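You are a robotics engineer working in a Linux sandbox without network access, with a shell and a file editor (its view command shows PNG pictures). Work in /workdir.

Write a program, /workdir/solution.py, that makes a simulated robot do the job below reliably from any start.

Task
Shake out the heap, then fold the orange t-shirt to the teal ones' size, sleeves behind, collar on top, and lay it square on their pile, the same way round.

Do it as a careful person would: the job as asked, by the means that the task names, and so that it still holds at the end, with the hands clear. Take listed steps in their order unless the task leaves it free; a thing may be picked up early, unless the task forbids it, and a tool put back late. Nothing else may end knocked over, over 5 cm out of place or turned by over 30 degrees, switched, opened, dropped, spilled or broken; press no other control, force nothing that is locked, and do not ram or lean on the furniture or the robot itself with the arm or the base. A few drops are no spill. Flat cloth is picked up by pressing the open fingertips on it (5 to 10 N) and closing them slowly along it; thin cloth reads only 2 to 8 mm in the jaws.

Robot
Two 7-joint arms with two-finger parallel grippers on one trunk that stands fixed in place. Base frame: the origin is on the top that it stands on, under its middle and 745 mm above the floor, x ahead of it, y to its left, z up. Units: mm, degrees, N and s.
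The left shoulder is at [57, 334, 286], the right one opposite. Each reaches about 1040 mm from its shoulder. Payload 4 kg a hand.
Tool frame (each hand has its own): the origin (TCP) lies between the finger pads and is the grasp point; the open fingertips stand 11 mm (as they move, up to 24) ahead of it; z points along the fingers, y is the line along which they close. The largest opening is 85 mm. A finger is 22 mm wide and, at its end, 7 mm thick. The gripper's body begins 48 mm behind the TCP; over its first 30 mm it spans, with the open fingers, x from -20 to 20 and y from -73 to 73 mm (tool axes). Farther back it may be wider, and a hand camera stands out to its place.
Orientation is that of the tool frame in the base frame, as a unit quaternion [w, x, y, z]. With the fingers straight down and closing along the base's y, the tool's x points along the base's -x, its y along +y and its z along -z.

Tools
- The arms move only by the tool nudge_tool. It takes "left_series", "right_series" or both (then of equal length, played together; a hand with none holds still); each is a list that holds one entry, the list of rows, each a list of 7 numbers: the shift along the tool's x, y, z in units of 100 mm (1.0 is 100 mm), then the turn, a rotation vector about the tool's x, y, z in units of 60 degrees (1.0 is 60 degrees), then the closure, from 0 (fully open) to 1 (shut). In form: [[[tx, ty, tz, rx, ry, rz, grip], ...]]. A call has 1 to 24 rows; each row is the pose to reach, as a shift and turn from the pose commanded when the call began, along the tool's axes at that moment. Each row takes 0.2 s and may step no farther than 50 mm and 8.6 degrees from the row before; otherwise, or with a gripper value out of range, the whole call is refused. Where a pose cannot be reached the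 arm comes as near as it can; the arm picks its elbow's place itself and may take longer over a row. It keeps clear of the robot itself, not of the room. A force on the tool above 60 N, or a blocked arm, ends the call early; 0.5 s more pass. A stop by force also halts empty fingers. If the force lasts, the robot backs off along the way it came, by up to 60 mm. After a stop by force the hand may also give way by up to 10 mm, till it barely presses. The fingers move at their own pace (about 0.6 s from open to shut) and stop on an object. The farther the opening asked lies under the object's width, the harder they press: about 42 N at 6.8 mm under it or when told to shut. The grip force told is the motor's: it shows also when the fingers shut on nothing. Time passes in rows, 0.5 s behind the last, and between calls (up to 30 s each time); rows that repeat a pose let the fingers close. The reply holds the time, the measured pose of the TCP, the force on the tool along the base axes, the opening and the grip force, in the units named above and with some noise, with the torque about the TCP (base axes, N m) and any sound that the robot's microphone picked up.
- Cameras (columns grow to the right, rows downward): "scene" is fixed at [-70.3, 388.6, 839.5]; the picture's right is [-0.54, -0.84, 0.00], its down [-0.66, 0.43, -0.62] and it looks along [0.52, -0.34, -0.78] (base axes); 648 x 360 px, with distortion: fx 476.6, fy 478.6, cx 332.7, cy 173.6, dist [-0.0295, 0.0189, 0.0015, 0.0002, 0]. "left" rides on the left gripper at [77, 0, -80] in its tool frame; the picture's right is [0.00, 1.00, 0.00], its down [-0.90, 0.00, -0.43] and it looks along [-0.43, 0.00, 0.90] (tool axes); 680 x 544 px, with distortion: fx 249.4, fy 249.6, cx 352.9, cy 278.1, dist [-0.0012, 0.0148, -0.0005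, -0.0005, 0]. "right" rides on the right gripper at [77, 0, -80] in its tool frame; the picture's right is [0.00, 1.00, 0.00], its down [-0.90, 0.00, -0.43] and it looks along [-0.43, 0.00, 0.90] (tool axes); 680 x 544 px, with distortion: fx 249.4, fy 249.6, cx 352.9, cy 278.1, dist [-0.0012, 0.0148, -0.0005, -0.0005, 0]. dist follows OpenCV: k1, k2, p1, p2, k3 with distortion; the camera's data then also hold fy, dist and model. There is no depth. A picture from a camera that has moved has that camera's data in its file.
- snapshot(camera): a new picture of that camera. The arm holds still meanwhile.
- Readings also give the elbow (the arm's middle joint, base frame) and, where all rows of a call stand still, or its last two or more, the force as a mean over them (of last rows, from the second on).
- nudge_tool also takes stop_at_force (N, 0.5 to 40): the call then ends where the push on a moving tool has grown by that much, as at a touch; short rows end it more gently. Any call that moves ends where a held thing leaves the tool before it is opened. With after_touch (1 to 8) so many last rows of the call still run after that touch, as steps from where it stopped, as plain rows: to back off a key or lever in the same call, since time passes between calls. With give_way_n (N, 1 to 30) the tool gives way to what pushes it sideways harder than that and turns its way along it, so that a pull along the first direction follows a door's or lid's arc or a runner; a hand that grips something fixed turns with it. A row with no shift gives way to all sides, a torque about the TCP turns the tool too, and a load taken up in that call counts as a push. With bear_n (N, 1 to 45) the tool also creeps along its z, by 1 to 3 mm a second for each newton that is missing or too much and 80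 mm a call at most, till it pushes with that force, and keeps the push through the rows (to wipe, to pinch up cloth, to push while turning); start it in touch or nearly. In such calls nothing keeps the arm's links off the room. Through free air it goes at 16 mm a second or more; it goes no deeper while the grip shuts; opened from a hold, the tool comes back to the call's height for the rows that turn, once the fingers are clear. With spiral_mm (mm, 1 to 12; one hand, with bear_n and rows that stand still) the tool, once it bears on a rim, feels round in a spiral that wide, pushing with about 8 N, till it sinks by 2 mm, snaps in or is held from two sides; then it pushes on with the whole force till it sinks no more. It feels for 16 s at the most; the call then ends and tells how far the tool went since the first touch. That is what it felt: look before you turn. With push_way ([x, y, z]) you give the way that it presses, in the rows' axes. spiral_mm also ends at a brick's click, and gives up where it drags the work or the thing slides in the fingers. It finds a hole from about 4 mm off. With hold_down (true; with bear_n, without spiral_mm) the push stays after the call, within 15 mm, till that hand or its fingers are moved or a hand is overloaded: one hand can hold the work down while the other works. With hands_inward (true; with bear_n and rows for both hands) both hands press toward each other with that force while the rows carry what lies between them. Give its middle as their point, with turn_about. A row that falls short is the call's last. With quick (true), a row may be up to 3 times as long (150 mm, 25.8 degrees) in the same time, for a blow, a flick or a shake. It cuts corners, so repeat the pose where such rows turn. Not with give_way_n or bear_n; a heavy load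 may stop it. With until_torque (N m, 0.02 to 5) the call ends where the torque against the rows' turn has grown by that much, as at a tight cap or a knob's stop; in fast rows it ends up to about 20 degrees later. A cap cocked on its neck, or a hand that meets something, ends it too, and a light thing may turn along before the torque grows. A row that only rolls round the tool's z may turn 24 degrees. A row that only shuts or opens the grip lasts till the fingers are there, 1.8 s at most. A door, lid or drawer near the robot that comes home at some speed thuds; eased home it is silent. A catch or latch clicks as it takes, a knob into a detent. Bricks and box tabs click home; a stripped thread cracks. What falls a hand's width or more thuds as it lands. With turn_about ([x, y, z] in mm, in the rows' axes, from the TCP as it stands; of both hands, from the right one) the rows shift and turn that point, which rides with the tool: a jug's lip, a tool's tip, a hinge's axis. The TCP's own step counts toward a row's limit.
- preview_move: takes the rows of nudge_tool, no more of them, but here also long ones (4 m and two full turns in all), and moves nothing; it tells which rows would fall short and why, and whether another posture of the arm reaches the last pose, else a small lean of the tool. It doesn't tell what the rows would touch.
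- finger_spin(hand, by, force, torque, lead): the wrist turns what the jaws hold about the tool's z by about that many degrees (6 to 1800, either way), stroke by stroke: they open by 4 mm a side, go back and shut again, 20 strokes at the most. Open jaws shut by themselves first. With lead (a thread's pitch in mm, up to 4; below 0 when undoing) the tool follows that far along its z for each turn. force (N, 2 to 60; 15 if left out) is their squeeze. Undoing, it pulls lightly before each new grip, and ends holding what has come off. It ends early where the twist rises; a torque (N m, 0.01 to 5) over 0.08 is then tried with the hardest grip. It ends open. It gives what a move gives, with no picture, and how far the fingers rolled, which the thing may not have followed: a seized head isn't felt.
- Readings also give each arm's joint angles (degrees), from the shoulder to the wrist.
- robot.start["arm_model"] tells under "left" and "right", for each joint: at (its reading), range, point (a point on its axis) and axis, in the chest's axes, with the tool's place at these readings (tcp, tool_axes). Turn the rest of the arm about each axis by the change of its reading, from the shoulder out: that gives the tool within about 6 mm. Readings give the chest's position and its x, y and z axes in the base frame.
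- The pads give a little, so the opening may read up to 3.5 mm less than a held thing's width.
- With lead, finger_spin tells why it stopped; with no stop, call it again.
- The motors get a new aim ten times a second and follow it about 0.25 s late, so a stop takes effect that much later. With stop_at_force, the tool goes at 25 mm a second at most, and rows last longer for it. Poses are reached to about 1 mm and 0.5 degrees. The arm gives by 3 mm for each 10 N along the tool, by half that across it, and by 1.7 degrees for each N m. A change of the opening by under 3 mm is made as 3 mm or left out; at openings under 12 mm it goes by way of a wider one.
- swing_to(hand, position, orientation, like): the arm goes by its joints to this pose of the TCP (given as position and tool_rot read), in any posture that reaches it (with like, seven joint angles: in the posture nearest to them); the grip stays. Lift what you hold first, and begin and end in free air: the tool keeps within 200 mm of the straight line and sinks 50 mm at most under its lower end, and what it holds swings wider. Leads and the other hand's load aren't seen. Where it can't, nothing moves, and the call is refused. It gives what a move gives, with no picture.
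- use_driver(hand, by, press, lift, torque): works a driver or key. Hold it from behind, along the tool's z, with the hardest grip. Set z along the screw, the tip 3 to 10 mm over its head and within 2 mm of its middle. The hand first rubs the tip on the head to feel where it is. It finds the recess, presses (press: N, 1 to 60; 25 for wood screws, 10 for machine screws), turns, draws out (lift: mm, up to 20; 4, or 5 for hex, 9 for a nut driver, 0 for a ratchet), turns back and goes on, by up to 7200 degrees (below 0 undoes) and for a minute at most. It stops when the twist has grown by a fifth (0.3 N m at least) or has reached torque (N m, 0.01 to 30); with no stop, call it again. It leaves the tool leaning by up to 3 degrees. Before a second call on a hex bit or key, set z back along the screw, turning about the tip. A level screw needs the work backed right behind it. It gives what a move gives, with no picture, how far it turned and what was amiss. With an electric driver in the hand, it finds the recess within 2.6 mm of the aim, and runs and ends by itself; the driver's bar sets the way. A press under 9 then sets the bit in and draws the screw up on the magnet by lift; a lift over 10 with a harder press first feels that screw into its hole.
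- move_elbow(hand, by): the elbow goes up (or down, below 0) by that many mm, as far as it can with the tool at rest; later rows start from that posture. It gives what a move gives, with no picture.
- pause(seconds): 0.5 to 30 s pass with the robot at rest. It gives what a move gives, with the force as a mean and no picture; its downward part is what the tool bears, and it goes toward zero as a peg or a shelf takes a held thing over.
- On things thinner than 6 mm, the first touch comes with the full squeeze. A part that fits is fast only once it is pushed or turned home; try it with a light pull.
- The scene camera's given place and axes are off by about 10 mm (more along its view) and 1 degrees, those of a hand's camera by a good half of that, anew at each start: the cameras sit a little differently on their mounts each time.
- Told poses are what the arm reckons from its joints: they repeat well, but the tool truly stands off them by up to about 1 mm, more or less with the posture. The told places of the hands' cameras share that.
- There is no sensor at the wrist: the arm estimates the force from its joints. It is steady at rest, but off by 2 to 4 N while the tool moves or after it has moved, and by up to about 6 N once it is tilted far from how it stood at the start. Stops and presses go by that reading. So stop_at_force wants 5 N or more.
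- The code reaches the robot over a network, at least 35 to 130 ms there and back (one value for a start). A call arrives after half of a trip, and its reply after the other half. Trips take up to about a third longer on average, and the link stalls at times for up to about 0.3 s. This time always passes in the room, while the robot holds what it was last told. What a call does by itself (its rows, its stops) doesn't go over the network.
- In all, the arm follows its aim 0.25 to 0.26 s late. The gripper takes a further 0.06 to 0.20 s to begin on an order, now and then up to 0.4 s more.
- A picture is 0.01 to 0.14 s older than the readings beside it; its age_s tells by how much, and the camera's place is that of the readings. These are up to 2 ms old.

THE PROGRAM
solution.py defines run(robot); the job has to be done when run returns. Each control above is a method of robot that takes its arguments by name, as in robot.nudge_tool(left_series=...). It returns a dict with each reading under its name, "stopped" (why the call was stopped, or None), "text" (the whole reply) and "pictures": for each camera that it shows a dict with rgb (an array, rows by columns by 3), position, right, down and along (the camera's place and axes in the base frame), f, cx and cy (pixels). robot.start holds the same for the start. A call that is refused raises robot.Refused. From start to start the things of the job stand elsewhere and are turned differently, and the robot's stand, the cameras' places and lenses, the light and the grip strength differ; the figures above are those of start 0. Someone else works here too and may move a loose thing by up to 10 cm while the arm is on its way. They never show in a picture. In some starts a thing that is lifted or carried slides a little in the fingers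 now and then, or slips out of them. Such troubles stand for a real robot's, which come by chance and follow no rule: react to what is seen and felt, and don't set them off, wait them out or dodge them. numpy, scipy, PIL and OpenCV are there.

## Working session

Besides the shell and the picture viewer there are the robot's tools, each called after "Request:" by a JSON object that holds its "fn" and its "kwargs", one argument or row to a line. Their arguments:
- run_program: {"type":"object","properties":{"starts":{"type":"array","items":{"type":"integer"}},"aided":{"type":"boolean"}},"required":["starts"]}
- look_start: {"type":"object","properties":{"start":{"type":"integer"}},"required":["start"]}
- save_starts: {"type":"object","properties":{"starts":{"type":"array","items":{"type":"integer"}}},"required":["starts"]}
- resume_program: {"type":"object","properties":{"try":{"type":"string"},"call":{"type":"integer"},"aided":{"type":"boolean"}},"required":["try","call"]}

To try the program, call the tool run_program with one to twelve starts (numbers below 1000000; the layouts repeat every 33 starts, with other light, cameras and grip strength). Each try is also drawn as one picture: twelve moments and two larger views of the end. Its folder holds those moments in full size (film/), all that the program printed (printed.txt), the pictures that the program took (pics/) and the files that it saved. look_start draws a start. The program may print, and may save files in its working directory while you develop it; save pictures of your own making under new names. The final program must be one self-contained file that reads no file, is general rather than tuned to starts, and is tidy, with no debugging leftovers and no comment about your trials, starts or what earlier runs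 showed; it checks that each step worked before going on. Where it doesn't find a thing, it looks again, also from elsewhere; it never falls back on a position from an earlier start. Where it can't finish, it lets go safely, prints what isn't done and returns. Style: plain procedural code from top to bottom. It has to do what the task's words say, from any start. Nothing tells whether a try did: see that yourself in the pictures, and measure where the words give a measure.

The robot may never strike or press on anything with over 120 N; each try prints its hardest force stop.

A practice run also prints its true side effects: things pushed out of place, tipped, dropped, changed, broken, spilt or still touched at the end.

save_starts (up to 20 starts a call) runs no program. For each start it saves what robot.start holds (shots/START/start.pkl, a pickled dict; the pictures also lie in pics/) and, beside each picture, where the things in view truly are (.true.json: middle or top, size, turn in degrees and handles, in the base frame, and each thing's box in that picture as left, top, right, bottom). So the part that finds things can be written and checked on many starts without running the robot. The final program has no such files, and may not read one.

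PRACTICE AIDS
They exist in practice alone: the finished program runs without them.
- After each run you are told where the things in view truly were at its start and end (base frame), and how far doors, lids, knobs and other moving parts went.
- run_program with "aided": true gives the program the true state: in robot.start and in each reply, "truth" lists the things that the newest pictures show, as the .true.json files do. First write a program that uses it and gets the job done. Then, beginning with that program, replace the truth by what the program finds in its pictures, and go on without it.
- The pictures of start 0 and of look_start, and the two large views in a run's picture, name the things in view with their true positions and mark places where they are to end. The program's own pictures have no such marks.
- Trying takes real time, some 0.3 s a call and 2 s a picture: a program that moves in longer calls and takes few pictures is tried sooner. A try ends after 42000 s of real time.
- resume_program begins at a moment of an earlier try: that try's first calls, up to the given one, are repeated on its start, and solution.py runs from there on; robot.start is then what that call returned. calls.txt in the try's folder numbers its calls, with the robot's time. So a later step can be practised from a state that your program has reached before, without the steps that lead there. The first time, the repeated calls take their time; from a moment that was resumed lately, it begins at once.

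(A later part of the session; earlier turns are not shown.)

```bash
cd /workdir && cat src/a_motion.py src/b_plan.py
```

```text
"""Shake out a heaped t-shirt, fold it and lay it on a pile of folded ones, with two arms.

A hand's pose is seven numbers: x, y, z of the shut fingertips, yaw, the wrist's lean toward x and toward y,
and the opening. At yaw 0 the fingers close along y. A "way" is a heading in the table's plane; "along" and
"across" (to the left) are measured from it. Units are mm and degrees.
"""
import cv2
import numpy as np
from scipy import ndimage
from scipy.optimize import least_squares
from scipy.spatial.transform import Rotation as Rot

HANDS = ("left", "right")
SIDES = (1, -1)
SHOULDERS = np.array([[60.0, 330.0, 286.0], [60.0, -330.0, 286.0]])
UPPER_ARM, FOREARM, HAND, TIP = 421.0, 314.0, 309.5, 24.4
ROUNDING = 4  # by so much a folded shirt's shaded edge reaches beyond its outline in a picture
PATIENCE = 480  # s after which the job is not begun anew

# The robot, its last readings, the hands' aims, and what has been found of the room.
S = {}


class Setback(Exception):
    """A step did not go as it should."""


def require(condition, trouble):
    if not condition:
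        raise Setback(trouble)


# ---------------------------------------------------------------- geometry

def unit(way):
    return np.array([np.cos(np.radians(way)), np.sin(np.radians(way))])


def axes(way):
    return np.array([unit(way), unit(way + 90)])


def heading(v):
    return np.degrees(np.arctan2(v[..., 1], v[..., 0]))


def wrap(angle):
    return (angle + 180) % 360 - 180


def length(v):
    return np.linalg.norm(v, axis=-1)


def box_distance(points, centre, way, half):
    """Signed distance in the plane from points to a rectangle."""
    beyond = np.abs(local(points[..., :2], centre, way)) - half
    return length(np.maximum(beyond, 0)) + np.minimum(beyond.max(-1), 0)


def box_corners(half):
    return half * np.array([(1, 1), (1, -1), (-1, -1), (-1, 1)])


def distance_to(thing, points):
    return box_distance(points, *(S[thing][name] for name in ("centre", "way", "half")))


def past_edges(points):
    """How far points lie beyond each of the table's edges."""
    return points[..., :2] @ unit(S["table"][0]) - S["table"][1]


def out_of_bounds(points):
    """The room is not surveyed, so the arms reach out past the table only toward the front and the left."""
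    return (past_edges(points) - np.where(np.abs(wrap(S["table"][0] - 25)) < 85, 220, 15)).max(-1)


def local(points, origin, way):
    return (points - origin) @ axes(way).T


def frame(origin, way):
    """A function that makes poses from measures along and across a way."""
    def pose(along, across, z, yaw=0, opening=0, lean=(0, 0)):
        return np.array([*(origin + (along, across) @ axes(way)), z, way + yaw, *(lean @ axes(way)), opening], float)
    return pose


def orient(q):
    lean = Rot.from_rotvec([-q[5], q[4], 0], degrees=True)
    return lean * Rot.from_euler("z", q[3], degrees=True) * Rot.from_quat([0, 1, 0, 0])


def behind(q, by):
    """The point so far behind the fingertips."""
    return q[:3] - orient(q).apply([0, 0, by])


def alter(q, by=(0, 0, 0), back=0.0, opening=None):
    return np.array([*(behind(q, back) + by), *q[3:6], q[6] if opening is None else opening])


# ---------------------------------------------------------------- moving

def call(name, **arguments):
    try:
        reply = getattr(S["robot"], name)(**arguments)
    except S["robot"].Refused as refusal:
        raise Setback(str(refusal)) from refusal
    if "left_position" in reply:
        S["now"] = reply
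    return reply


def reading(k, name):
    return np.array(S["now"][f"{HANDS[k]}_{name}"], float)


def measured(k):
    """The pose of hand k, with the yaw counted on as the last joint has turned."""
    turn = Rot.from_quat(np.roll(reading(k, "tool_rot"), -1))
    up = -turn.apply([0, 0, 1])
    lean = unit(heading(up)) * np.degrees(np.arccos(np.clip(up[2], -1, 1)))
    yaw = heading((Rot.from_rotvec([lean[1], -lean[0], 0], degrees=True) * turn).apply([-1, 0, 0]))
    tcp = reading(k, "position")
    rough = heading(tcp + up * HAND - SHOULDERS[k]) + 180 - SIDES[k] * reading(k, "joint angles")[6]
    return np.array([*(tcp - up * TIP), rough + wrap(yaw - rough), *lean, reading(k, "finger_gap")])


def series(path):
    """The rows that lead both hands through a list of pairs of poses."""
    rows = {}
    for k, hand in enumerate(HANDS):
        start, into = behind(S["aim"][k], TIP), orient(S["aim"][k]).inv()
        rows[hand + "_series"] = [[
            np.r_[into.apply(behind(q, TIP) - start) / 100, (into * orient(q)).as_rotvec(degrees=True) / 60,
                  np.clip(1 - q[6] / 85, 0, 1)].tolist() for q in np.array(path)[:, k]]]
    return rows


def subdivide(keys, step):
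    """Pairs of poses that lead from the hands' aims through some keys, at most step mm apart."""
    path = [S["aim"]]
    for pair in np.array(keys):
        shift = max(length(behind(a, TIP) - behind(b, TIP)) for a, b in zip(pair, path[-1]))
        change = pair - path[-1]
        turn = (np.abs(change[:, 3]) + length(change[:, 4:6])).max()
        rows = int(np.ceil(max(1, shift / step, turn / (20 if step > 49 else 8.3))))
        path += list(np.linspace(path[-1], pair, rows + 1)[1:])
    return np.array(path[1:])


def links(k, joints):
    """The places of an arm's joints and of its TCP, the joints' axes, and the tool's turn."""
    model = S["model"][HANDS[k]]
    points, shafts = np.array([*model["point"], model["tcp"]]) + S["now"]["chest position"], np.array(model["axis"], float)
    turn = Rot.from_matrix(np.transpose(model["tool_axes"]))
    for i, angle in enumerate(joints - model["at"]):
        bend = Rot.from_rotvec(shafts[i] * angle, degrees=True)
        points[i:], shafts[i:], turn = bend.apply(points[i:] - points[i]) + points[i], bend.apply(shafts[i:]), bend * turn
    return points, shafts, turn


def elbows_clear(keys):
    """Whether the elbows keep within bounds on the way, given that the joints always move as little as they can."""
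    for k in (0, 1):
        joints, out = reading(k, "joint angles"), []
        for q in np.repeat(subdivide(keys, 48)[:, k], 2, axis=0):
            points, shafts, turn = links(k, joints)
            miss = np.r_[(behind(q, TIP) - points[7]) / 1000, (orient(q) * turn.inv()).as_rotvec()]
            rates = np.vstack([np.cross(shafts, points[7] - points[:7]).T / 1000, shafts.T])
            change = np.degrees(np.linalg.lstsq(rates, miss, rcond=0.003)[0])
            joints = joints + change / max(1, np.abs(change).max() / 15)
            out.append(out_of_bounds(points[3]))
        if max(out) > max(-52, out[0] + 5):
            return False
    return True


def track(keys, step=48.0, **options):
    """Move both hands through pairs of poses, by at most step mm a row."""
    if not elbows_clear(keys):
        raise Setback("an elbow would swing out too far")
    path = subdivide(keys, step)
    for first in range(0, len(path), 24):
        part = path[first:first + 24]
        reply = call("nudge_tool", **series(part), quick=step > 49, **options)
        S["aim"] = part[-1]
        if reply["stopped"] or "out of reach" in reply["text"]:
            S["aim"] = np.array([measured(k) for k in (0, 1)])
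            S["aim"][:, 6] *= S["aim"][:, 6] > 18
            raise Setback(reply["stopped"] or "an arm fell short")

# ---------------------------------------------------------------- planning

# Balls that cover a hand: place in the tool frame, share of the opening added to y, radius.
HAND_BALLS = np.array([
    [0, 4, 8, 0.5, 13], [0, -4, 8, -0.5, 13], [0, 12, -25, 0.5, 18], [0, -12, -25, -0.5, 18],
    [0, 38, -58, 0.21, 19], [0, -38, -58, -0.21, 19], [0, 0, -95, 0, 43], [-38, 0, -95, 0, 26],
    [85, 0, -92, 0, 20], [55, 28, -150, 0, 22], [55, -28, -150, 0, 22], [0, 0, -145, 0, 43],
    [0, 0, -200, 0, 43], [0, 0, -255, 0, 48], [0, 0, -HAND, 0, 60]])
RADII = np.r_[HAND_BALLS[:, 4], 46, 46, 48, 66, 52, 52, 52, 52].astype(np.float32)
# Balls that cover the arms' feet and the mast between them.
POSTS = np.array(
    [[60, s * 330, z, r] for s in SIDES for z, r in ((15, 50), (60, 50), (105, 50), (150, 52), (205, 58), (286, 68))]
    + [[0, 0, 30, 52], [45, 0, 115, 32], [0, 0, 110, 36]]
    + [[35 - 0.21 * z, 0, z, 26] for z in range(160, 800, 55)], np.float32)
EFFORT = 1200  # the cost of sliding the tray aside, against that of working in cramped room


def over(x):
    return np.maximum(x, 0) ** 2


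def dot(a, b):
    return (a * b).sum(-1)


def distances(a, b):
    return np.sqrt(np.abs(dot(a, a)[..., None] + dot(b, b)[..., None, :] - 2 * a @ np.swapaxes(b, -1, -2)))


def arm(k, q):
    """For poses of hand k with the elbow up: the balls that cover the arm, its joint angles, and the tool's y."""
    lean = Rot.from_rotvec((q[..., [5, 4, 4]] * [-1, 1, 0]).reshape(-1, 3), degrees=True).as_matrix()
    lean = lean.reshape(*q.shape[:-1], 3, 3)
    c, s = unit(q[..., 3:4])
    x, y, z = -c * lean[..., 0] - s * lean[..., 1], c * lean[..., 1] - s * lean[..., 0], -lean[..., 2]
    hand = (q[..., :3] - TIP * z)[..., None, :] + HAND_BALLS[:, :4] @ np.stack([x, y, z, y * q[..., 6:]], -2)
    reach = hand[..., -1, :] - SHOULDERS[k]
    far, way = length(reach), heading(reach)
    spread = np.arccos(np.clip((UPPER_ARM ** 2 + far ** 2 - FOREARM ** 2) / (2 * UPPER_ARM * far), -1, 1))
    tilt = np.arctan2(length(reach[..., :2]), reach[..., 2]) - spread
    upper = UPPER_ARM * np.stack([*(np.sin(tilt) * unit(way)), np.cos(tilt)], -1)
    fore, left = (reach - upper) / FOREARM, np.stack([*unit(way + 90), 0 * way], -1)
    links = [upper + fore * t for t in (235, 160, 85)] + [upper * t for t in (1, 0.8, 0.6, 0.4, 0.2)]
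    roll = q[..., 3] - way
    roll = roll + wrap(np.degrees(np.arctan2(-dot(fore, y), -dot(fore, x))) - roll)
    bend = [np.degrees(np.arccos(np.clip(dot(fore, v), -1, 1))) for v in (upper / UPPER_ARM, z)]
    twist = np.degrees(np.arctan2(dot(z, left), dot(z, np.cross(left, fore))))
    joints = [-SIDES[k] * way, np.degrees(tilt), 0 * way, bend[0], SIDES[k] * twist, bend[1], SIDES[k] * (180 - roll)]
    return np.concatenate([hand, SHOULDERS[k] + np.stack(links, -2)], -2).astype(np.float32), joints, y


def arm_strain(k, q, margin):
    """An arm's balls, how badly it nears its limits and the things around, and how uneasy the posture is."""
    balls, joints, closing = arm(k, q)
    n = len(HAND_BALLS)
    far = length(balls[..., n - 1, :] - SHOULDERS[k])
    strain = over(255 + margin - far) + over(far - 712 + margin / 2)
    strain += 16 * over(joints[5] - 110 + margin / 3) + 4 * over(np.abs(joints[6]) - 155 + margin / 2)
    strain += over(RADII[:-4, None] + POSTS[:, 3] + margin - distances(balls[..., :-4, :], POSTS[:, :3])).max(-1).sum(-1)
    strain += over(out_of_bounds(balls[..., :-3, :]) + RADII[:-3] + margin - 12).sum(-1)
    body = balls[..., 2:9, :]
    strain += over(RADII[2:9] + 5 - body[..., 2]).sum(-1)
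    if "pile" in S:
        strain += over(RADII[2:9] - np.maximum(distance_to("pile", body) - 4, body[..., 2] - S["pile"]["top"] - 8)).sum(-1)
    # An upright upper arm or a hand that leans out of the arm's plane swivels the elbow; pinching fingers need to be level.
    unease = 0.15 * over(16 - joints[1]) + 6 * margin * np.sin(np.radians(joints[4:6])).prod(0) ** 2
    unease += 6 * (closing[..., 2] * q[..., 6]) ** 2 * ((q[..., 2] < 70) & (q[..., 6] > 38))
    return balls, strain, unease


def crowding(a, b, margin):
    return over(RADII[:, None] + RADII + margin - distances(a, b)).max(-1).sum(-1)


def departure(q, wish, grip):
    """How far paths lie from their wish; after the frame in which the hands grip, their yaw counts from that one's."""
    off = q - wish
    off[:, grip + 1:, :, 3] -= off[:, grip:grip + 1, :, 3]
    return off


def relax(q, wish, weight, margin, lead, steps):
    """Bend paths (choice, frame, hand, pose) clear of trouble, near their wish; an endless weight pins a value."""
    free = np.isfinite(weight)
    weight = np.where(free, weight, 0)
    probes = np.vstack([np.zeros(7), np.eye(7)[:6] * 0.5])[:, None, None, :]
    smooth = np.array([0.002, 0.002, 0.002, 0.02, 0.03, 0.03, 0])
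    apart = np.full((len(weight), 1, 1), margin, np.float32)
    apart[:lead + 1] += 30
    grip = lead + 2 if lead else 0
    size, last = free * np.array([8, 8, 8, 4, 3, 3, 0.0]), 0
    for _ in range(steps):
        (a, strain_a, unease_a), (b, strain_b, unease_b) = (arm_strain(k, q[:, :, k] + probes, margin) for k in (0, 1))
        cost = np.stack([strain_a + unease_a + crowding(a, b[0], apart), strain_b + unease_b + crowding(a[0], b, apart)], -1)
        off = departure(q, wish, grip)
        slope = 2 * weight * off
        slope[..., :6] += np.moveaxis(cost[1:] - cost[0], 0, -1) * 2
        kink = 2 * smooth * np.diff(off, axis=1)
        slope[:, 1:] += kink
        slope[:, :-1] -= kink
        sign = np.sign(slope) * (np.abs(slope) > 0.02)
        size = size * np.where(sign * last < 0, 0.5, np.where(sign * last > 0, 1.15, 1))
        q, last = q - sign * size, sign * (sign * last >= 0)
    between = np.concatenate(np.linspace(q[:, :-1], q[:, 1:], 4)[1:], 1)
    (a, strain_a, unease_a), (b, strain_b, unease_b) = (arm_strain(k, between[:, :, k], margin - 6) for k in (0, 1))
    strain = (strain_a + strain_b + crowding(a, b, margin - 6)).max(1)
    return q, 5 * strain + (weight * departure(q, wish, grip) ** 2).sum((1, 2, 3)) + (unease_a + unease_b).sum(1) / 3


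def wound(k, poses):
    """Poses with their yaw counted as the last joint allows."""
    middle = heading(poses[:, :3] - SHOULDERS[k]).mean() + 180
    return poses + np.eye(7)[3] * 360 * np.round((middle - poses[:, 3].mean()) / 360)


def plan(path, margin, lead=0, turns=(0,)):
    """Ways to follow a wished path of pairs of poses, best first.

    The hands may lean and yaw. With lead, so many free frames lead to the path; without, the hands go on as
    they stand. With several turns, each hand adds one of them to its yaw, and either may take either part.
    """
    wishes, dislike = [], []
    for order in ([0, 1], [1, 0])[:len(turns)]:
        for turn in [(a, b) for a in turns for b in turns]:
            wish = np.array(path)[:, order]
            wish[..., 3] += turn
            for k in (0, 1):
                if lead:
                    wish[:, k] = wound(k, wish[:, k])
                else:
                    wish[:, k, 3] += 180 * np.round((S["aim"][k, 3] - wish[0, k, 3]) / 180)
            before = np.linspace(S["aim"], wish[0], lead + 2)[:-1]
            for pair in before[1:]:
                gap = pair[0, :2] - pair[1, :2]
                pair[:, :2] += np.outer(SIDES, unit(heading(gap + (0, 30))) * max(0, 290 - length(gap)) / 2)
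            wishes.append(np.concatenate([before, wish]))
            dislike.append(0.1 * np.abs(wish[0, :, 3] - S["aim"][:, 3]).max() + 0.05 * over(wish[0, 1, 1] - wish[0, 0, 1]))
    wish, dislike = np.array(wishes), np.array(dislike)
    weight = np.full(wish.shape[1:], np.inf)
    weight[1:, :, 3:6] = 0.05, 0.02, 0.02
    weight[1:][(wish[:, 1:, :, [2, 6]] > (90, 18)).all((0, -1)), :2] = 0.03
    weight[1:lead + 1, :, :4] = 0.002, 0.002, np.inf, 0.005
    upright = wish.copy()
    upright[:, lead + 1:, :, 4:6] = 0
    q, cost = relax(upright, wish, weight, margin, lead, 12)
    best = np.argsort(cost + dislike)[:6]
    q, cost = relax(q[best], wish[best], weight, margin, lead, 26)
    return q[np.argsort(cost + dislike[best]), 1:]


def aside(k, busy):
    """A pose in which hand k waits, clear of the other hand's poses."""
    ways, now = SIDES[k] * np.arange(-20, 101, 10.0), S["aim"][k]
    roll = np.clip(now[3] - heading(now[:3] - SHOULDERS[k]), 60, 300)
    q = np.array([frame(SHOULDERS[k, :2], way)(430, 0, 380, roll, 85) for way in ways])
    balls, strain, _ = arm_strain(k, q, 40)
    strain += crowding(balls[:, None], arm(1 - k, np.array(busy))[0], 70).max(1)
    return q[np.argmin(strain + 0.1 * length(q[:, :2] - now[:2]))]


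def find_room(body, sleeves, pinches, passes, trays):
    """Where a shirt, the places to pinch it and the places that the hands pass fit best on the table.

    Gives a cost, an origin and a way for each of some places of the tray.
    """
    weights, half = np.r_[np.ones(len(body)), [0.4] * len(sleeves)], S["tray"]["half"]
    cloth, pinches, passes = np.array(body + sleeves), np.array(pinches), np.array(pinches + passes)
    middle = (np.max(body, 0) + np.min(body, 0)) / 2
    spots = grid(np.array([390, -100]), 0, 190, 220, 10).reshape(-1, 1, 2)
    ways, costs = 0.6 * S["table"][0][0] + np.arange(-35, 36, 5), []
    for way in ways:
        c, p, h = (spots + (points - middle) @ axes(way) for points in (cloth, pinches, passes))
        brink = past_edges(p).max(-1)
        cost = 0.5 * over(past_edges(c).max(-1) + 15) @ weights + (2 * over(brink + 35) + 0.02 * over(brink + 110)).sum(1)
        cost += 0.0004 * over(length(h[..., None, :] - SHOULDERS[:, :2]).max(-1) - 690).sum(1)
        for post, closest, easy in (((20, 0), 90, 150), (SHOULDERS[0, :2], 115, 220), (SHOULDERS[1, :2], 115, 220)):
            cost += 10 * over(62 - box_distance(spots[:, 0], post, way, np.ptp(body, axis=0) / 2))
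            cost += (4 * over(closest - length(h - post)) + 0.008 * over(easy - length(h - post))).sum(1)
        costs.append(cost + 0.1 * (way - ways.mean()) ** 2)
    costs, rooms = np.array(costs), []
    i, j = np.nonzero(costs < costs.min() + 8000)
    c, p = (np.float32(spots[j] + (points - middle) @ np.moveaxis(axes(ways[i]), 2, 0)) for points in (cloth, pinches))
    for centre, way in trays:
        near, pinch = (box_distance(points, centre, way, half) for points in (c, p))
        cost = costs[i, j] + (0.05 * over(60 - near) + 0.7 * over(-near)) @ weights
        cost += (0.1 * over(70 - pinch) + 2 * over(40 - pinch)).sum(1)
        best = cost.argmin()
        rooms.append((cost[best], spots[j[best], 0] - middle @ axes(ways[i[best]]), ways[i[best]]))
    return rooms


def mirrored(points):
    return [(along, s * across) for along, across in points for s in SIDES]


def flat_room(trays):
    """Room for the flat shirt, from the middle of its hem toward its collar."""
    body = [(a, b) for a in np.linspace(0, 370, 8) for b in (-158, 0, 158)] + mirrored([(0, 70), (405, 70)])
    passes = mirrored([(a, 145) for a in range(60, 480, 45)] + [(10, 25), (10, 75)])
    return find_room(body, mirrored([(240, 195), (330, 195)]), mirrored([(15, 148), (300, 190), (15, 75)]), passes, trays)


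def spread_path(half, drop):
    """Along, across and z of the hands as they lay down, from its far edge on, a shirt that hangs from them by a drop."""
    near = min(half, 185)
    return [(15, half, drop + 55), (-40, half - 5, drop), (65 - drop, near, 120), (-drop, near, 62)]


def spread_room(trays, half=217, drop=225):
    """Room to lay out a hanging shirt, from the middle of its far edge."""
    wide, path = min(half + 20, 158), np.array(spread_path(half, drop))[:, :2]
    body = [(a, b) for a in np.linspace(0, -drop - 30, 5) for b in (-wide, 0, wide)]
    passes = mirrored(np.vstack(np.linspace(path[:-1], path[1:], 3)))
    return find_room(body, mirrored([path[-1] + (-45, 35)]), mirrored([(5, wide - 10)]), passes, trays)


def tray_place():
    return S["tray"]["centre"], S["tray"]["way"]


def better_tray_place(heap):
    """A place away from the heap to slide the tray to, where that is worth the room it makes; else None."""
    home, turned = tray_place()
    places, efforts = [(home, turned)], [0]
    if flat_room(places)[0][0] + spread_room(places)[0][0] < EFFORT:
        return None
    for way in turned, turned + np.clip((S["table"][0][0] - turned + 45) % 90 - 45, -22, 22):
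        for centre in grid(home, S["table"][0][0], 240, 240, 20)[::2].reshape(-1, 2):
            shift, half = length(centre - home), S["tray"]["half"]
            clear = past_edges(centre + box_corners(half) @ axes(way)).max() < 30
            clear = clear and box_distance(POSTS[:13], centre, way, half).min() > 100
            if clear and 30 < shift < 250 and (centre - home) @ (home - heap) > 0:
                places.append((centre, way))
                efforts.append(EFFORT + shift + 2 * abs(way - turned))
    costs = [flat[0] + spread[0] for flat, spread in zip(flat_room(places), spread_room(places))]
    best = np.argmin(np.add(costs, efforts))
    return places[best] if best else None
```

```bash
cd /workdir && cat src/c_see.py
```

```text
# ---------------------------------------------------------------- pictures

CELL = 2.0


def largest(mask):
    mask = ndimage.binary_opening(mask, iterations=2).astype(np.uint8)
    labels, count = ndimage.label(cv2.morphologyEx(mask, cv2.MORPH_CLOSE, cv2.getStructuringElement(cv2.MORPH_ELLIPSE, (7, 7))))
    return ndimage.binary_fill_holes(labels == 1 + np.bincount(labels.ravel())[1:].argmax()) if count else labels > 0


def picture(k, shot):
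    """A shot of hand k's camera without its distortion, cut off above the fingers, with its colours told apart."""
    lens = np.array([[shot["f"], 0, shot["cx"]], [0, shot.get("fy", shot["f"]), shot["cy"]], [0, 0, 1]], float)
    rgb = cv2.undistort(np.maximum(shot["rgb"], 1), lens, np.array(shot.get("dist", [0] * 5), float))
    rgb = rgb[:int(shot["cy"] + 0.1 * shot["f"])]
    return {"hand": k, "rgb": rgb, "shown": ndimage.binary_erosion(rgb.any(-1), iterations=3), **colours(rgb), "lens": lens,
            "place": np.array(shot["position"], float), "axes": np.array([shot[a] for a in ("right", "down", "along")], float)}


def colours(rgb):
    """How orange and how green each pixel is, and masks of the teal shirts and of all that is as warm as wood."""
    red, green, blue = np.moveaxis(np.log(cv2.GaussianBlur(rgb.astype(np.float32), (0, 0), 1) + 4), -1, 0)
    warm = (red - blue > 0.15) & (red - green > 0.07) & (red > 4)
    return {"tint": np.stack([1.3 * red - blue, green - (red + blue) / 2, red - blue], -1), "warm": warm,
            "teal": largest((np.minimum(green, blue) - red > 0.12) & (green > 3.7))}


def wood_tint(pics):
    """The table's tint in the pictures of one camera, taken just in front of the robot."""
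    plan = grid(np.array([220, 0]), 0, 160, 300, 5)
    return np.median(np.vstack([seen_at(p, p["tint"], plan, 0)[seen_at(p, np.uint8(p["warm"]), plan, 0) > 0] for p in pics]), 0)


def remounted(pic, mount):
    """The picture with its camera shifted and turned a little."""
    return dict(pic, place=pic["place"] + mount[:3] @ pic["axes"],
                axes=Rot.from_rotvec(mount[3:], degrees=True).as_matrix() @ pic["axes"])


def calibrated(pic):
    """The picture with its camera set right, masks of the orange shirt and of wood, and how like the tray it looks."""
    wood = S["wood"][pic["hand"]]
    glow, green, warmth = np.moveaxis(pic["tint"] - wood, -1, 0)
    wooden = pic["warm"] & (warmth > -0.45 * wood[2])
    return dict(remounted(pic, S["mounts"][pic["hand"]]), orange=largest(wooden & (glow > 0.26)), wood=wooden,
                tray=np.where(wooden, np.clip(green / 0.03 - 1, -1, 1), -1))


def snapshot(k):
    return calibrated(picture(k, call("snapshot", camera=HANDS[k])["pictures"][HANDS[k]]))


def rays(pic, pixels):
    ray = np.c_[pixels, np.ones(len(pixels))] @ np.linalg.inv(pic["lens"]).T @ pic["axes"]
    return ray / length(ray)[:, None]


def pixels_of(pic, points, z):
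    seen = (np.insert(points, 2, z, axis=-1) - pic["place"]) @ (pic["lens"] @ pic["axes"]).T
    return np.where(seen[..., 2:] > 1, seen[..., :2] / np.maximum(seen[..., 2:], 1), -9).astype(np.float32)


def grid(centre, way, along, across, cell=CELL):
    """Points round a centre, in rows along a way and columns across it."""
    steps = [np.arange(-half, half + cell / 2, cell) for half in (along, across)]
    return centre + np.stack(np.meshgrid(*steps, indexing="ij"), -1) @ axes(way)


def seen_at(pic, image, points, z):
    """What an image of the picture's size holds at a grid of points; 0 where they are out of view."""
    return cv2.remap(image, pixels_of(pic, points, z), None, cv2.INTER_LINEAR)


def match_features(views):
    """For pairs of views: their indices, and the pixels at which both show the same features."""
    plan, finder, found = grid(np.array([400, 50]), 0, 450, 600, 1.5), cv2.SIFT_create(900, contrastThreshold=0.008), []
    for pic in views:
        grey = cv2.cvtColor(pic["rgb"], cv2.COLOR_RGB2GRAY)
        inside = cv2.erode(seen_at(pic, pic["shown"].astype(np.uint8), plan, 0), np.ones((15, 15)))
        points, looks = finder.detectAndCompute(seen_at(pic, grey, plan, 0), inside)
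        spots = plan[0, 0] + np.array([p.pt[::-1] for p in points]).reshape(-1, 2) * 1.5
        found.append((pixels_of(pic, spots, 0), looks))
    pairs = []
    for a in range(len(views)):
        for b in range(a):
            if min(len(found[a][0]), len(found[b][0])) > 5:
                near = cv2.BFMatcher().knnMatch(found[a][1], found[b][1], k=2)
                sure = [m for m, rival in near if m.distance < 0.75 * rival.distance]
                pairs.append((a, b, found[a][0][[m.queryIdx for m in sure]], found[b][0][[m.trainIdx for m in sure]]))
    return pairs


def crossings(views, pairs):
    """For each pair of rays to one feature: the angle by which they miss each other, and the height at which they cross."""
    found = []
    for a, b, at_a, at_b in pairs:
        u, v, base = rays(views[a], at_a), rays(views[b], at_b), views[b]["place"] - views[a]["place"]
        normal, off_u, off_v = np.cross(u, v), np.cross(base, u), np.cross(base, v)
        found.append([normal @ base / np.hypot(length(off_u), length(off_v)),
                      views[a]["place"][2] + u[:, 2] * dot(off_v, normal) / dot(normal, normal)])
    return np.hstack(found)


def find_mounts(views):
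    """How the hand cameras sit, so that rays to one feature meet, those to the table at height 0; and the pile's height."""
    pairs, usual = match_features(views), np.array([4, 4, 4, 0.35, 0.35, 0.35])
    kinds = [np.stack([p["wood"] & ~p["orange"] & (cv2.blur(p["tray"], (5, 5)) < 0), p["teal"]]) for p in views]
    kinds = [ndimage.binary_erosion(masks, np.ones((1, 9, 9))) for masks in kinds]
    on_table, on_pile = np.hstack([kinds[a][:, at[:, 1].astype(int), at[:, 0].astype(int)] for a, _, at, _ in pairs])
    require(on_pile.any(), "the pile's height cannot be made out")

    def crossed(x):
        return crossings([remounted(pic, x.reshape(2, 6)[pic["hand"]] * usual) for pic in views], pairs)

    def misfit(x, scale):
        miss, z = crossed(x)
        return np.r_[x, np.tanh(np.r_[miss, z[on_table] / 1500] / scale) * scale / 0.002]

    x = np.zeros(12)
    for scale in (0.02, 0.007, 0.003):
        x = least_squares(misfit, x, args=(scale,), max_nfev=8).x
    return x.reshape(2, 6) * usual, np.median(crossed(x)[1, on_pile])


def best_fit(pic, score, corners, z, centre, ways, reach):
    """The place and way at which a polygon covers the highest score, and the mean score under it."""
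    half = np.ceil(np.abs(corners).max(0) / CELL) * CELL
    shape = np.zeros((2 * half / CELL + 1).astype(int), np.float32)
    cv2.fillPoly(shape, [np.round((corners + half)[:, ::-1] / CELL).astype(np.int32)], 1)
    fits = []
    for way in ways:
        points = grid(centre, way, *(half + reach))
        match = cv2.matchTemplate(cv2.GaussianBlur(seen_at(pic, score, points, z), (0, 0), 2), shape, cv2.TM_CCORR)
        at = np.array(np.unravel_index(match.argmax(), match.shape))
        fits.append((centre + (at * CELL - reach) @ axes(way), way, match.max() / shape.sum()))
    return max(fits, key=lambda fit: fit[2])


def outline(pic, mask, z):
    """The edge of a mask on the level z, as points 2 mm apart that run anticlockwise."""
    rims = cv2.findContours(cv2.resize(mask.astype(np.uint8), None, fx=3, fy=3), cv2.RETR_EXTERNAL, cv2.CHAIN_APPROX_NONE)[0]
    require(rims, "a shirt is not in view")
    ray = rays(pic, (max(rims, key=len)[:, 0] - 1) / 3)
    edge = pic["place"][:2] + ray[:, :2] * (z - pic["place"][2]) / np.minimum(ray[:, 2:], -0.05)
    edge = ndimage.gaussian_filter1d(edge, 3, axis=0, mode="wrap")
    run = np.r_[0, length(np.diff(edge, axis=0)).cumsum()]
    return np.stack([np.interp(np.arange(0, run[-1], CELL), run, c) for c in edge.T], -1)


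def find_table(pics):
    """The outward ways of the table's four edges and their distances, as far as the pictures show its top."""
    plan = grid(np.zeros(2), 0, 1100, 1100, 5)
    votes = sum(seen_at(p, np.float32(np.where(p["teal"] | p["wood"], 1.5, -1) * p["shown"]), plan, 0) for p in pics)
    votes, fits = np.sign(votes) - np.float32(0.03), []
    for way in range(-60, 30):
        at = ((grid(np.zeros(2), way, 1000, 1000, 5) + 1100) / 5).astype(np.float32)
        score = cv2.remap(votes, at[..., 1], at[..., 0], cv2.INTER_LINEAR)
        spans = [(170, 260), (170, 260)]
        for axis in (0, 1, 0, 1):
            sums = np.moveaxis(score, axis, 0)[:, slice(*spans[1 - axis])].sum(1).cumsum()
            spans[axis] = sums[:200].argmin(), 200 + sums[200:].argmax()
        (back, front), (right, left) = (np.array(spans) - 200) * 5.0
        fits.append((np.diff(sums[list(spans[1])])[0], way + 90.0 * np.arange(4), np.array([front, left, -back, -right])))
    return max(fits, key=lambda fit: fit[0])[1:]


def rectangle(edge):
    """The centre, way and half sizes of the smallest rectangle round some points, with its way along its length."""
    centre, size, way = cv2.minAreaRect(edge.astype(np.float32))
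    return np.array(centre), way + 90 * (size[0] < size[1]), np.sort(size)[::-1] / 2


def find_pile(pic, top):
    """The pile, from a picture taken above it; its way runs from the collar to the fold."""
    rims, ways = [outline(pic, pic["teal"], z) for z in (top - 6, 12)], np.arange(360.0)
    middle = rims[0].mean(0)
    reach = np.min([np.interp(ways, heading(rim - middle), length(rim - middle), period=360) for rim in rims], 0)
    edge = middle + (reach * unit(ways)).T
    centre, way, half = rectangle(edge)
    ends = (edge - centre) @ unit(way)
    hollow = -box_distance(edge, centre, way, half)
    if hollow[ends > 0.6 * half[0]].mean() > hollow[ends < -0.6 * half[0]].mean():
        way += 180
    return {"centre": centre, "way": wrap(way), "half": half, "top": top, "edge": local(edge, centre, way), "pic": pic}


def find_tray(pic, sizes):
    """The tray under the pile, with the one of some half sizes that fits it best."""
    pile, score = S["pile"], np.float32(np.where(pic["orange"] | pic["teal"] | ~pic["shown"], 0, pic["tray"] + 0.2))
    fits = [(*best_fit(pic, score, box_corners(half), 10, pile["centre"], pile["way"] + np.arange(-10, 11), 70), half)
            for half in sizes]
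    centre, way, _, half = max(fits, key=lambda fit: fit[2] * fit[3].prod())
    return {"centre": centre, "way": way, "half": half}


# ---------------------------------------------------------------- the shirt's outline

def area(edge):
    return cv2.contourArea(edge.astype(np.float32))


def extreme(edge, way, slack=1.5):
    """The middle of the part of an outline that reaches farthest in a way."""
    reach = edge @ unit(way)
    return edge[reach > reach.max() - slack].mean(0)


def end_at(points, across, end=1):
    """How far an outline, given along and across, reaches toward its far (1) or near (-1) end at some places across."""
    off = np.abs(points[:, 1] - np.array(across)[..., None])
    return np.where(off < off.min(-1, keepdims=True) + 2, end * points[:, 0], -np.inf).max(-1)


def side_at(points, along, side):
    """How far an outline reaches to its left (1) or right (-1) at some places along."""
    return end_at(points[:, ::-1], along, side)


def find_collar(points):
    """The middle between the two peaks that a collar makes in the far end of an outline, and how marked they are."""
    across = np.arange(-50, 51, 2.0)
    ends = np.maximum(end_at(points, across[:, None] + [-72, -52, 0, 52, 72]), points[:, 0].max() - 45)
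    score = ndimage.gaussian_filter1d(ends @ [-0.35, 0.85, -1, 0.85, -0.35], 2)
    return np.array([ends[score.argmax(), [1, 3]].mean(), across[score.argmax()]]), score.max()


def neckline(pic, collar, way, z):
    """How dark a seam crosses the way from a collar's tips at the depth of a front neckline."""
    points = grid(collar + 60 * unit(way), way, 30, 14, 1)
    shade = np.log(seen_at(pic, np.float32(pic["rgb"][..., 1]), points, z).mean(1) + 1)
    return (ndimage.grey_closing(shade, 13) - shade)[10:-12].max()


def find_axis(edge, way, sides=SIDES, half=0):
    """Of a shirt at full length: the hem's middle, the way and distance to the collar, and how clearly that shows.

    The middle is taken to lie half in from the given sides.
    """
    hem = edge.mean(0)
    for _ in range(3):
        points = local(edge, hem, way)
        waist = 80 - np.median(end_at(points, np.arange(-40, 41, 10), -1))
        across = np.mean([s * (np.median(side_at(points, waist + np.arange(-30, 31, 10), s)) - half) for s in sides])
        collar, clear = find_collar(points - (waist, across))
        hem, way = hem + (waist, across) @ axes(way) - 80 * unit(way + heading(collar)), way + heading(collar)
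    return hem, way, length(collar) + 80, clear


def find_band(edge, way):
    """Of a shirt with its sides folded in: its middle, way and length, and its half widths from the near end on."""
    centre = edge.mean(0)
    for _ in range(4):
        points = local(edge, centre, way)
        near, far = points[:, 0].min(), points[:, 0].max()
        along = np.linspace(near + 38, far - 38, 9)
        halves = np.array([side_at(points, along, s) for s in SIDES])
        slope, off = np.polyfit(along - along.mean(), (halves[0] - halves[1]) / 2, 1)
        centre, way = centre + (along.mean(), off) @ axes(way), way + np.degrees(np.arctan(slope))
    return centre, way, far - near, halves
```

```bash
cd /workdir && cat src/d_steps.py
```

```text
# ---------------------------------------------------------------- going, looking, pinching

LEAD = 5


def swing(k, q):
    """Take arm k to a pose by its joints, with the elbow up; tells whether it could."""
    try:
        call("swing_to", hand=HANDS[k], position=behind(q, TIP).tolist(),
             orientation=np.roll(orient(q).as_quat(), 1).tolist(), like=[float(j) for j in arm(k, q)[1]])
    except Setback:
        return False
    S["aim"][k, :6] = measured(k)[:6]
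    return True


def travel(pairs):
    """Move the empty hands through free air, and put an arm's posture right where it drifts."""
    for part in np.array_split(np.array(pairs), (len(pairs) + 1) // 2):
        try:
            track(part, 110)
        except Setback:
            pass
        for k, q in enumerate(part[-1]):
            if np.abs(wrap(reading(k, "joint angles") - arm(k, q)[1])).max() > 25:
                swing(k, q)
    for k in (0, 1, 0):
        if length(measured(k)[:6] - pairs[-1][k, :6]) > 6:
            swing(k, pairs[-1][k])
        S["aim"][k, :6] = measured(k)[:6]


def reachable(pairs):
    try:
        return elbows_clear(pairs) and "short" not in call("preview_move", **series(pairs[:24]))["text"]
    except Setback:
        return False


def approach(path, turns=(0, 180)):
    """Bring the hands over the start of a path; gives the path as they can follow it."""
    path = [[alter(q, (0, 0, 100)) for q in path[0]], *path]
    for margin, rank in ((12, 0), (28, 0), (20, 1), (20, 2)):
        pairs = plan(path, margin, LEAD, turns)[rank % len(turns) ** 2]
        travel(pairs[:LEAD + 1])
        if length(S["aim"] - pairs[LEAD]).max() < 30 and reachable(pairs[LEAD + 1:]):
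            return pairs[LEAD + 1:]
    raise Setback("the arms cannot follow the path")


def onward(path):
    """A path as the hands can follow it from where they stand."""
    for margin in (12, 28, 45):
        pairs = plan(path, margin)[0]
        if reachable(pairs):
            return pairs
    raise Setback("the arms cannot follow the path")


def alone(k, poses):
    """A path for hand k, with the other hand waiting aside."""
    waiting = aside(1 - k, poses)
    return [[q, waiting][::SIDES[k]] for q in poses]


def easiest(choices):
    """Of choices of a hand, its poses and a price, the index of the one that strains the arm least."""
    return np.argmin([price + sum(arm_strain(k, wound(k, np.array(poses)), 25)[1:]).max() for k, poses, price in choices])


def view(centre, way, height):
    """A picture from above a place, with its long side along a way."""
    choices = []
    for k in (0, 1):
        for turn in (90, 270):
            for lean in range(-20, 40, 4):
                q = frame(centre, way + turn)(70 - 0.12 * height, 0, 0, opening=85)
                q[4:6] = lean * unit(heading(SHOULDERS[k, :2] - centre))
                poses = wound(k, alter(q, back=height)[None])
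                choices.append((k, poses, lean ** 2 + 0.2 * np.abs(poses[0] - S["aim"][k])[[0, 1, 3]].sum()))
    k, poses, _ = choices[easiest(choices)]
    travel(plan(alone(k, poses), 15, LEAD)[0])
    return snapshot(k)


def survey(height):
    """Pictures all over the table from both hands."""
    views = []
    for x, ys, yaw in ((330, (170, -170), 90), (300, (200, -200), 0), (380, (300, -230), -90)):
        pair = np.array([[x, y, height, 180 + s * yaw, 0, 0, 85] for s, y in zip(SIDES, ys)], float)
        if not views:
            for k in [k for k in (0, 1) if not swing(k, pair[k])]:
                swing(k, pair[k])
        travel([pair])
        views += [snapshot(k) for k in (0, 1)]
    return views


def spot(colour, pics):
    """Roughly where a colour lies on the table, or None."""
    plan = grid(np.array([300, 0]), 0, 700, 800, 10)
    votes = sum(seen_at(p, np.float32(p[colour] - 0.4 * p["shown"]), plan, 20) for p in pics)
    found = largest((votes > 0.3) & (past_edges(plan).max(-1) < 0))
    return plan[found].mean(0) if found.any() else None


def look(colour, centre, way, height):
    """A picture from above that shows all of the shirts of one colour; searches where they are not as expected."""
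    for attempt in range(6):
        if centre is None:
            centre = spot(colour, survey(400 - 25 * attempt))
        if centre is not None:
            pic = view(centre, way, height)
            if pic[colour].sum() < 1500 or area(outline(pic, pic[colour], 10)) > 220000:
                centre = None
                continue
            edge = outline(pic, pic[colour], 10)
            cut = seen_at(pic, np.uint8(ndimage.binary_erosion(pic["shown"], iterations=2)), edge[None], 10)[0] == 0
            edge = local(edge, centre, way)
            off = (edge.max(0) + edge.min(0)) / 2
            if length(off) < 45 + 15 * attempt and cut.sum() < 12 + 8 * attempt ** 2:
                return pic
            if cut.any():
                off += 30 * unit(heading(edge[cut].mean(0) - off))
            centre = centre + off @ axes(way)
    raise Setback(f"no {colour} shirt is to be seen")


def follow_pile(pic):
    """Correct the pile's place from a picture in which the orange shirt covers some of it."""
    pile = S["pile"]
    score = np.float32(np.select([pic["orange"], pic["teal"], pic["shown"]], [0, 1, -1], -0.2))
    kept, best = (best_fit(pic, score, pile["edge"], pile["top"] - 6, pile["centre"], pile["way"] + turns, reach)
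                  for turns, reach in ((np.zeros(1), 0), (np.arange(-24, 25, 2), 120)))
    if best[2] > kept[2] + 0.08:
        pile.update(centre=best[0], way=best[1])
    pile["pic"] = pic


def see_pile():
    """Look where the pile and its tray stand."""
    pile, edge = S["pile"], S["shirt"]["edge"]
    if distance_to("pile", np.vstack([edge, edge.mean(0)])).min() < 0:
        follow_pile(view(pile["centre"], pile["way"], 330))
    else:
        found = find_pile(look("teal", pile["centre"], pile["way"], 330), pile["top"])
        pile.update(centre=found["centre"], way=pile["way"] + wrap(2 * (found["way"] - pile["way"])) / 2, pic=found["pic"])
    S["tray"] = find_tray(pile["pic"], [S["tray"]["half"]])


def expect(centre, way, height, thickness):
    """Note where the shirt is about to lie, and from what height to look at it."""
    S["shirt"].update(centre=centre, way=way, height=height, thickness=thickness)


def see_shirt():
    """Look at the orange shirt and note its outline."""
    shirt = S["shirt"]
    pic, z = look("orange", shirt["centre"], shirt["way"], shirt["height"]), shirt["thickness"]
    if distance_to("pile", outline(pic, pic["orange"], z).mean(0)) < 0:
        z += S["pile"]["top"]
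        follow_pile(pic)
    edge = outline(pic, pic["orange"], z)
    shirt.update(pic=pic, edge=edge, centre=edge.mean(0), z=z)


def check_unmoved(hands, pic, colour, z):
    """Check from close by that the cloth under some hands still lies as in an earlier picture.

    A second doubt straight after the fresh look that the first has led to is put down to the light.
    """
    changed = 0
    for k in hands:
        near, points = snapshot(k), grid(S["aim"][k, :2], 0, 70, 70)
        then, now, *shown = (seen_at(p, np.uint8(p[name]), points, z) > 0 for name in (colour, "shown") for p in (pic, near))
        changed = max(changed, ndimage.binary_erosion((then != now) & shown[0] & shown[1], iterations=3).sum())
    S["doubt"] = changed > 200 and not S["doubt"]
    require(not S["doubt"], f"the {colour} cloth seems to have moved")


def check_held():
    require(all(reading(k, "finger_gap") >= 1 for k in (0, 1)), "a hand holds nothing")


def touch(k, q):
    """The height at which hand k meets something as it comes down from a pose."""
    pair = S["aim"].copy()
    pair[k] = q
    track([pair])
    pair[k, 2] = 2
    try:
        track([pair], 5, stop_at_force=8)
    except Setback:
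        pass
    return S["aim"][k, 2]


def pinch(opened, shut):
    """Set the open fingertips down and close them slowly; rows that also stir the hand keep their pace."""
    corner = np.outer([8 * abs(orient(q).apply([1, 0, 0])[2]) for q in opened], np.eye(7)[2])
    opened, steps = opened + corner, int(np.ceil(opened[:, 6].min() / 14))
    keys = [[alter(q, back=by) for q in opened] for by in (14, 0, -0.3)]
    for i in range(1, steps + 2):
        pair = opened + min(1, i / steps) * (shut - opened) * [1, 1, 0, 0, 0, 0, 1]
        keys.append([alter(q, orient(q).apply([0.8 * (-1) ** i, 0, 0])) for q in pair])
    track(keys)
    check_held()


def let_go(pairs):
    """Open the fingers where they stand, then draw off through some pairs of poses."""
    track([[alter(q, (0, 0, up), opening=gone[6]) for q, gone in zip(S["aim"], pairs[0])] for up in (1.5, 3)])
    track(pairs)


def slide_tray(centre, way):
    """Take the pile's tray by its rim, where that is free, and slide it over the table to a place."""
    tray, pile, shirt, choices = S["tray"], S["pile"], S["shirt"], []
    by, turn = centre - tray["centre"], wrap(way - tray["way"])
    stations = (0, 0, 5.5, 22), (0, 0, 5.5, 0), (0.5, 0, 5.5, 0), (1, 0, 5.5, 0), (1, 6, 25, 20), (1, 30, 120, 20)
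    for side, rim in zip((0, 90, 180, 270), np.tile(tray["half"], 2) - 3):
        for k, yaw in ((0, 90), (0, 270), (1, 90), (1, 270)):
            poses = [frame(tray["centre"] + t * by, tray["way"] + side + t * turn)(rim + out, 0, z, yaw, opening, (18, 0))
                     for t, out, z, opening in stations]
            free = min(distance_to("pile", poses[0]), length(shirt["edge"] - poses[0][:2]).min() + 8)
            choices.append((k, poses, 20 * over(28 - free) - 0.3 * by @ unit(tray["way"] + side)))
    k, poses, _ = choices[easiest(choices)]
    pairs = approach(alone(k, poses), (0,))
    check_unmoved([k], pile["pic"], "teal", pile["top"])
    pinch(*pairs[:2])
    track(pairs[2:4], 20)

    def carried(points):
        return centre + local(points, tray["centre"], tray["way"]) @ axes(way)

    if distance_to("pile", shirt["edge"].mean(0)) < 0:
        shirt["edge"] = carried(shirt["edge"])
    pile.update(centre=carried(pile["centre"]), way=pile["way"] + turn)
    tray.update(centre=centre, way=way)
    let_go(pairs[4:])


def move_tray(centre, way):
    """Slide the tray until it is seen to stand at a place; tells whether it does."""
    for _ in range(4):
        try:
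            slide_tray(centre, way)
        except Setback as trouble:
            print(f"slide_tray: {trouble}.")
            set_down()
        see_pile()
        if length(centre - S["tray"]["centre"]) < 25 and abs(wrap(way - S["tray"]["way"])) < 15:
            return True
    return False


def put_tray_back(centre, way):
    """Slide the tray back to where it stood, unless the shirt is left in its way; tells whether it is there."""
    edge = S["shirt"]["edge"]
    if distance_to("pile", edge.mean(0)) > 0 and box_distance(edge, centre, way, S["tray"]["half"]).min() < 0:
        return False
    try:
        see_pile()
        return move_tray(centre, way)
    except Setback:
        return False


def get_bearings(robot):
    """Survey the table, set the cameras right, and find the pile, its tray and the heap."""
    S.clear()
    S.update(robot=robot, now=robot.start, start=robot.start["time"], model=robot.start["arm_model"], shirt={}, doubt=False,
             mounts=np.zeros((2, 6)), wood=np.zeros((2, 3)), table=(90.0 * np.arange(4), np.array([600, 450, 200, 450])))
    S["aim"] = np.array([measured(k) for k in (0, 1)])
    views = [picture(k, robot.start["pictures"][HANDS[k]]) for k in (0, 1)] + survey(380)
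    S["wood"] = [wood_tint(views[k::2]) for k in (0, 1)]
    views = [calibrated(pic) for pic in views]
    S["table"] = find_table(views)
    views.append(look("teal", spot("teal", views), S["table"][0][0], 330))
    S["mounts"], top = find_mounts(views)
    views = [calibrated(pic) for pic in views]
    S["table"] = find_table(views)
    S["pile"] = find_pile(views[-1], top)
    S["tray"] = find_tray(views[-1], [S["pile"]["half"] + margin for margin in range(24, 50, 4)])
    S["tray"] = find_tray(views[-1], grid(S["tray"]["half"], 0, 4, 4).reshape(-1, 2))
    expect(spot("orange", views), S["table"][0][0], 330, 10)
    see_shirt()
```

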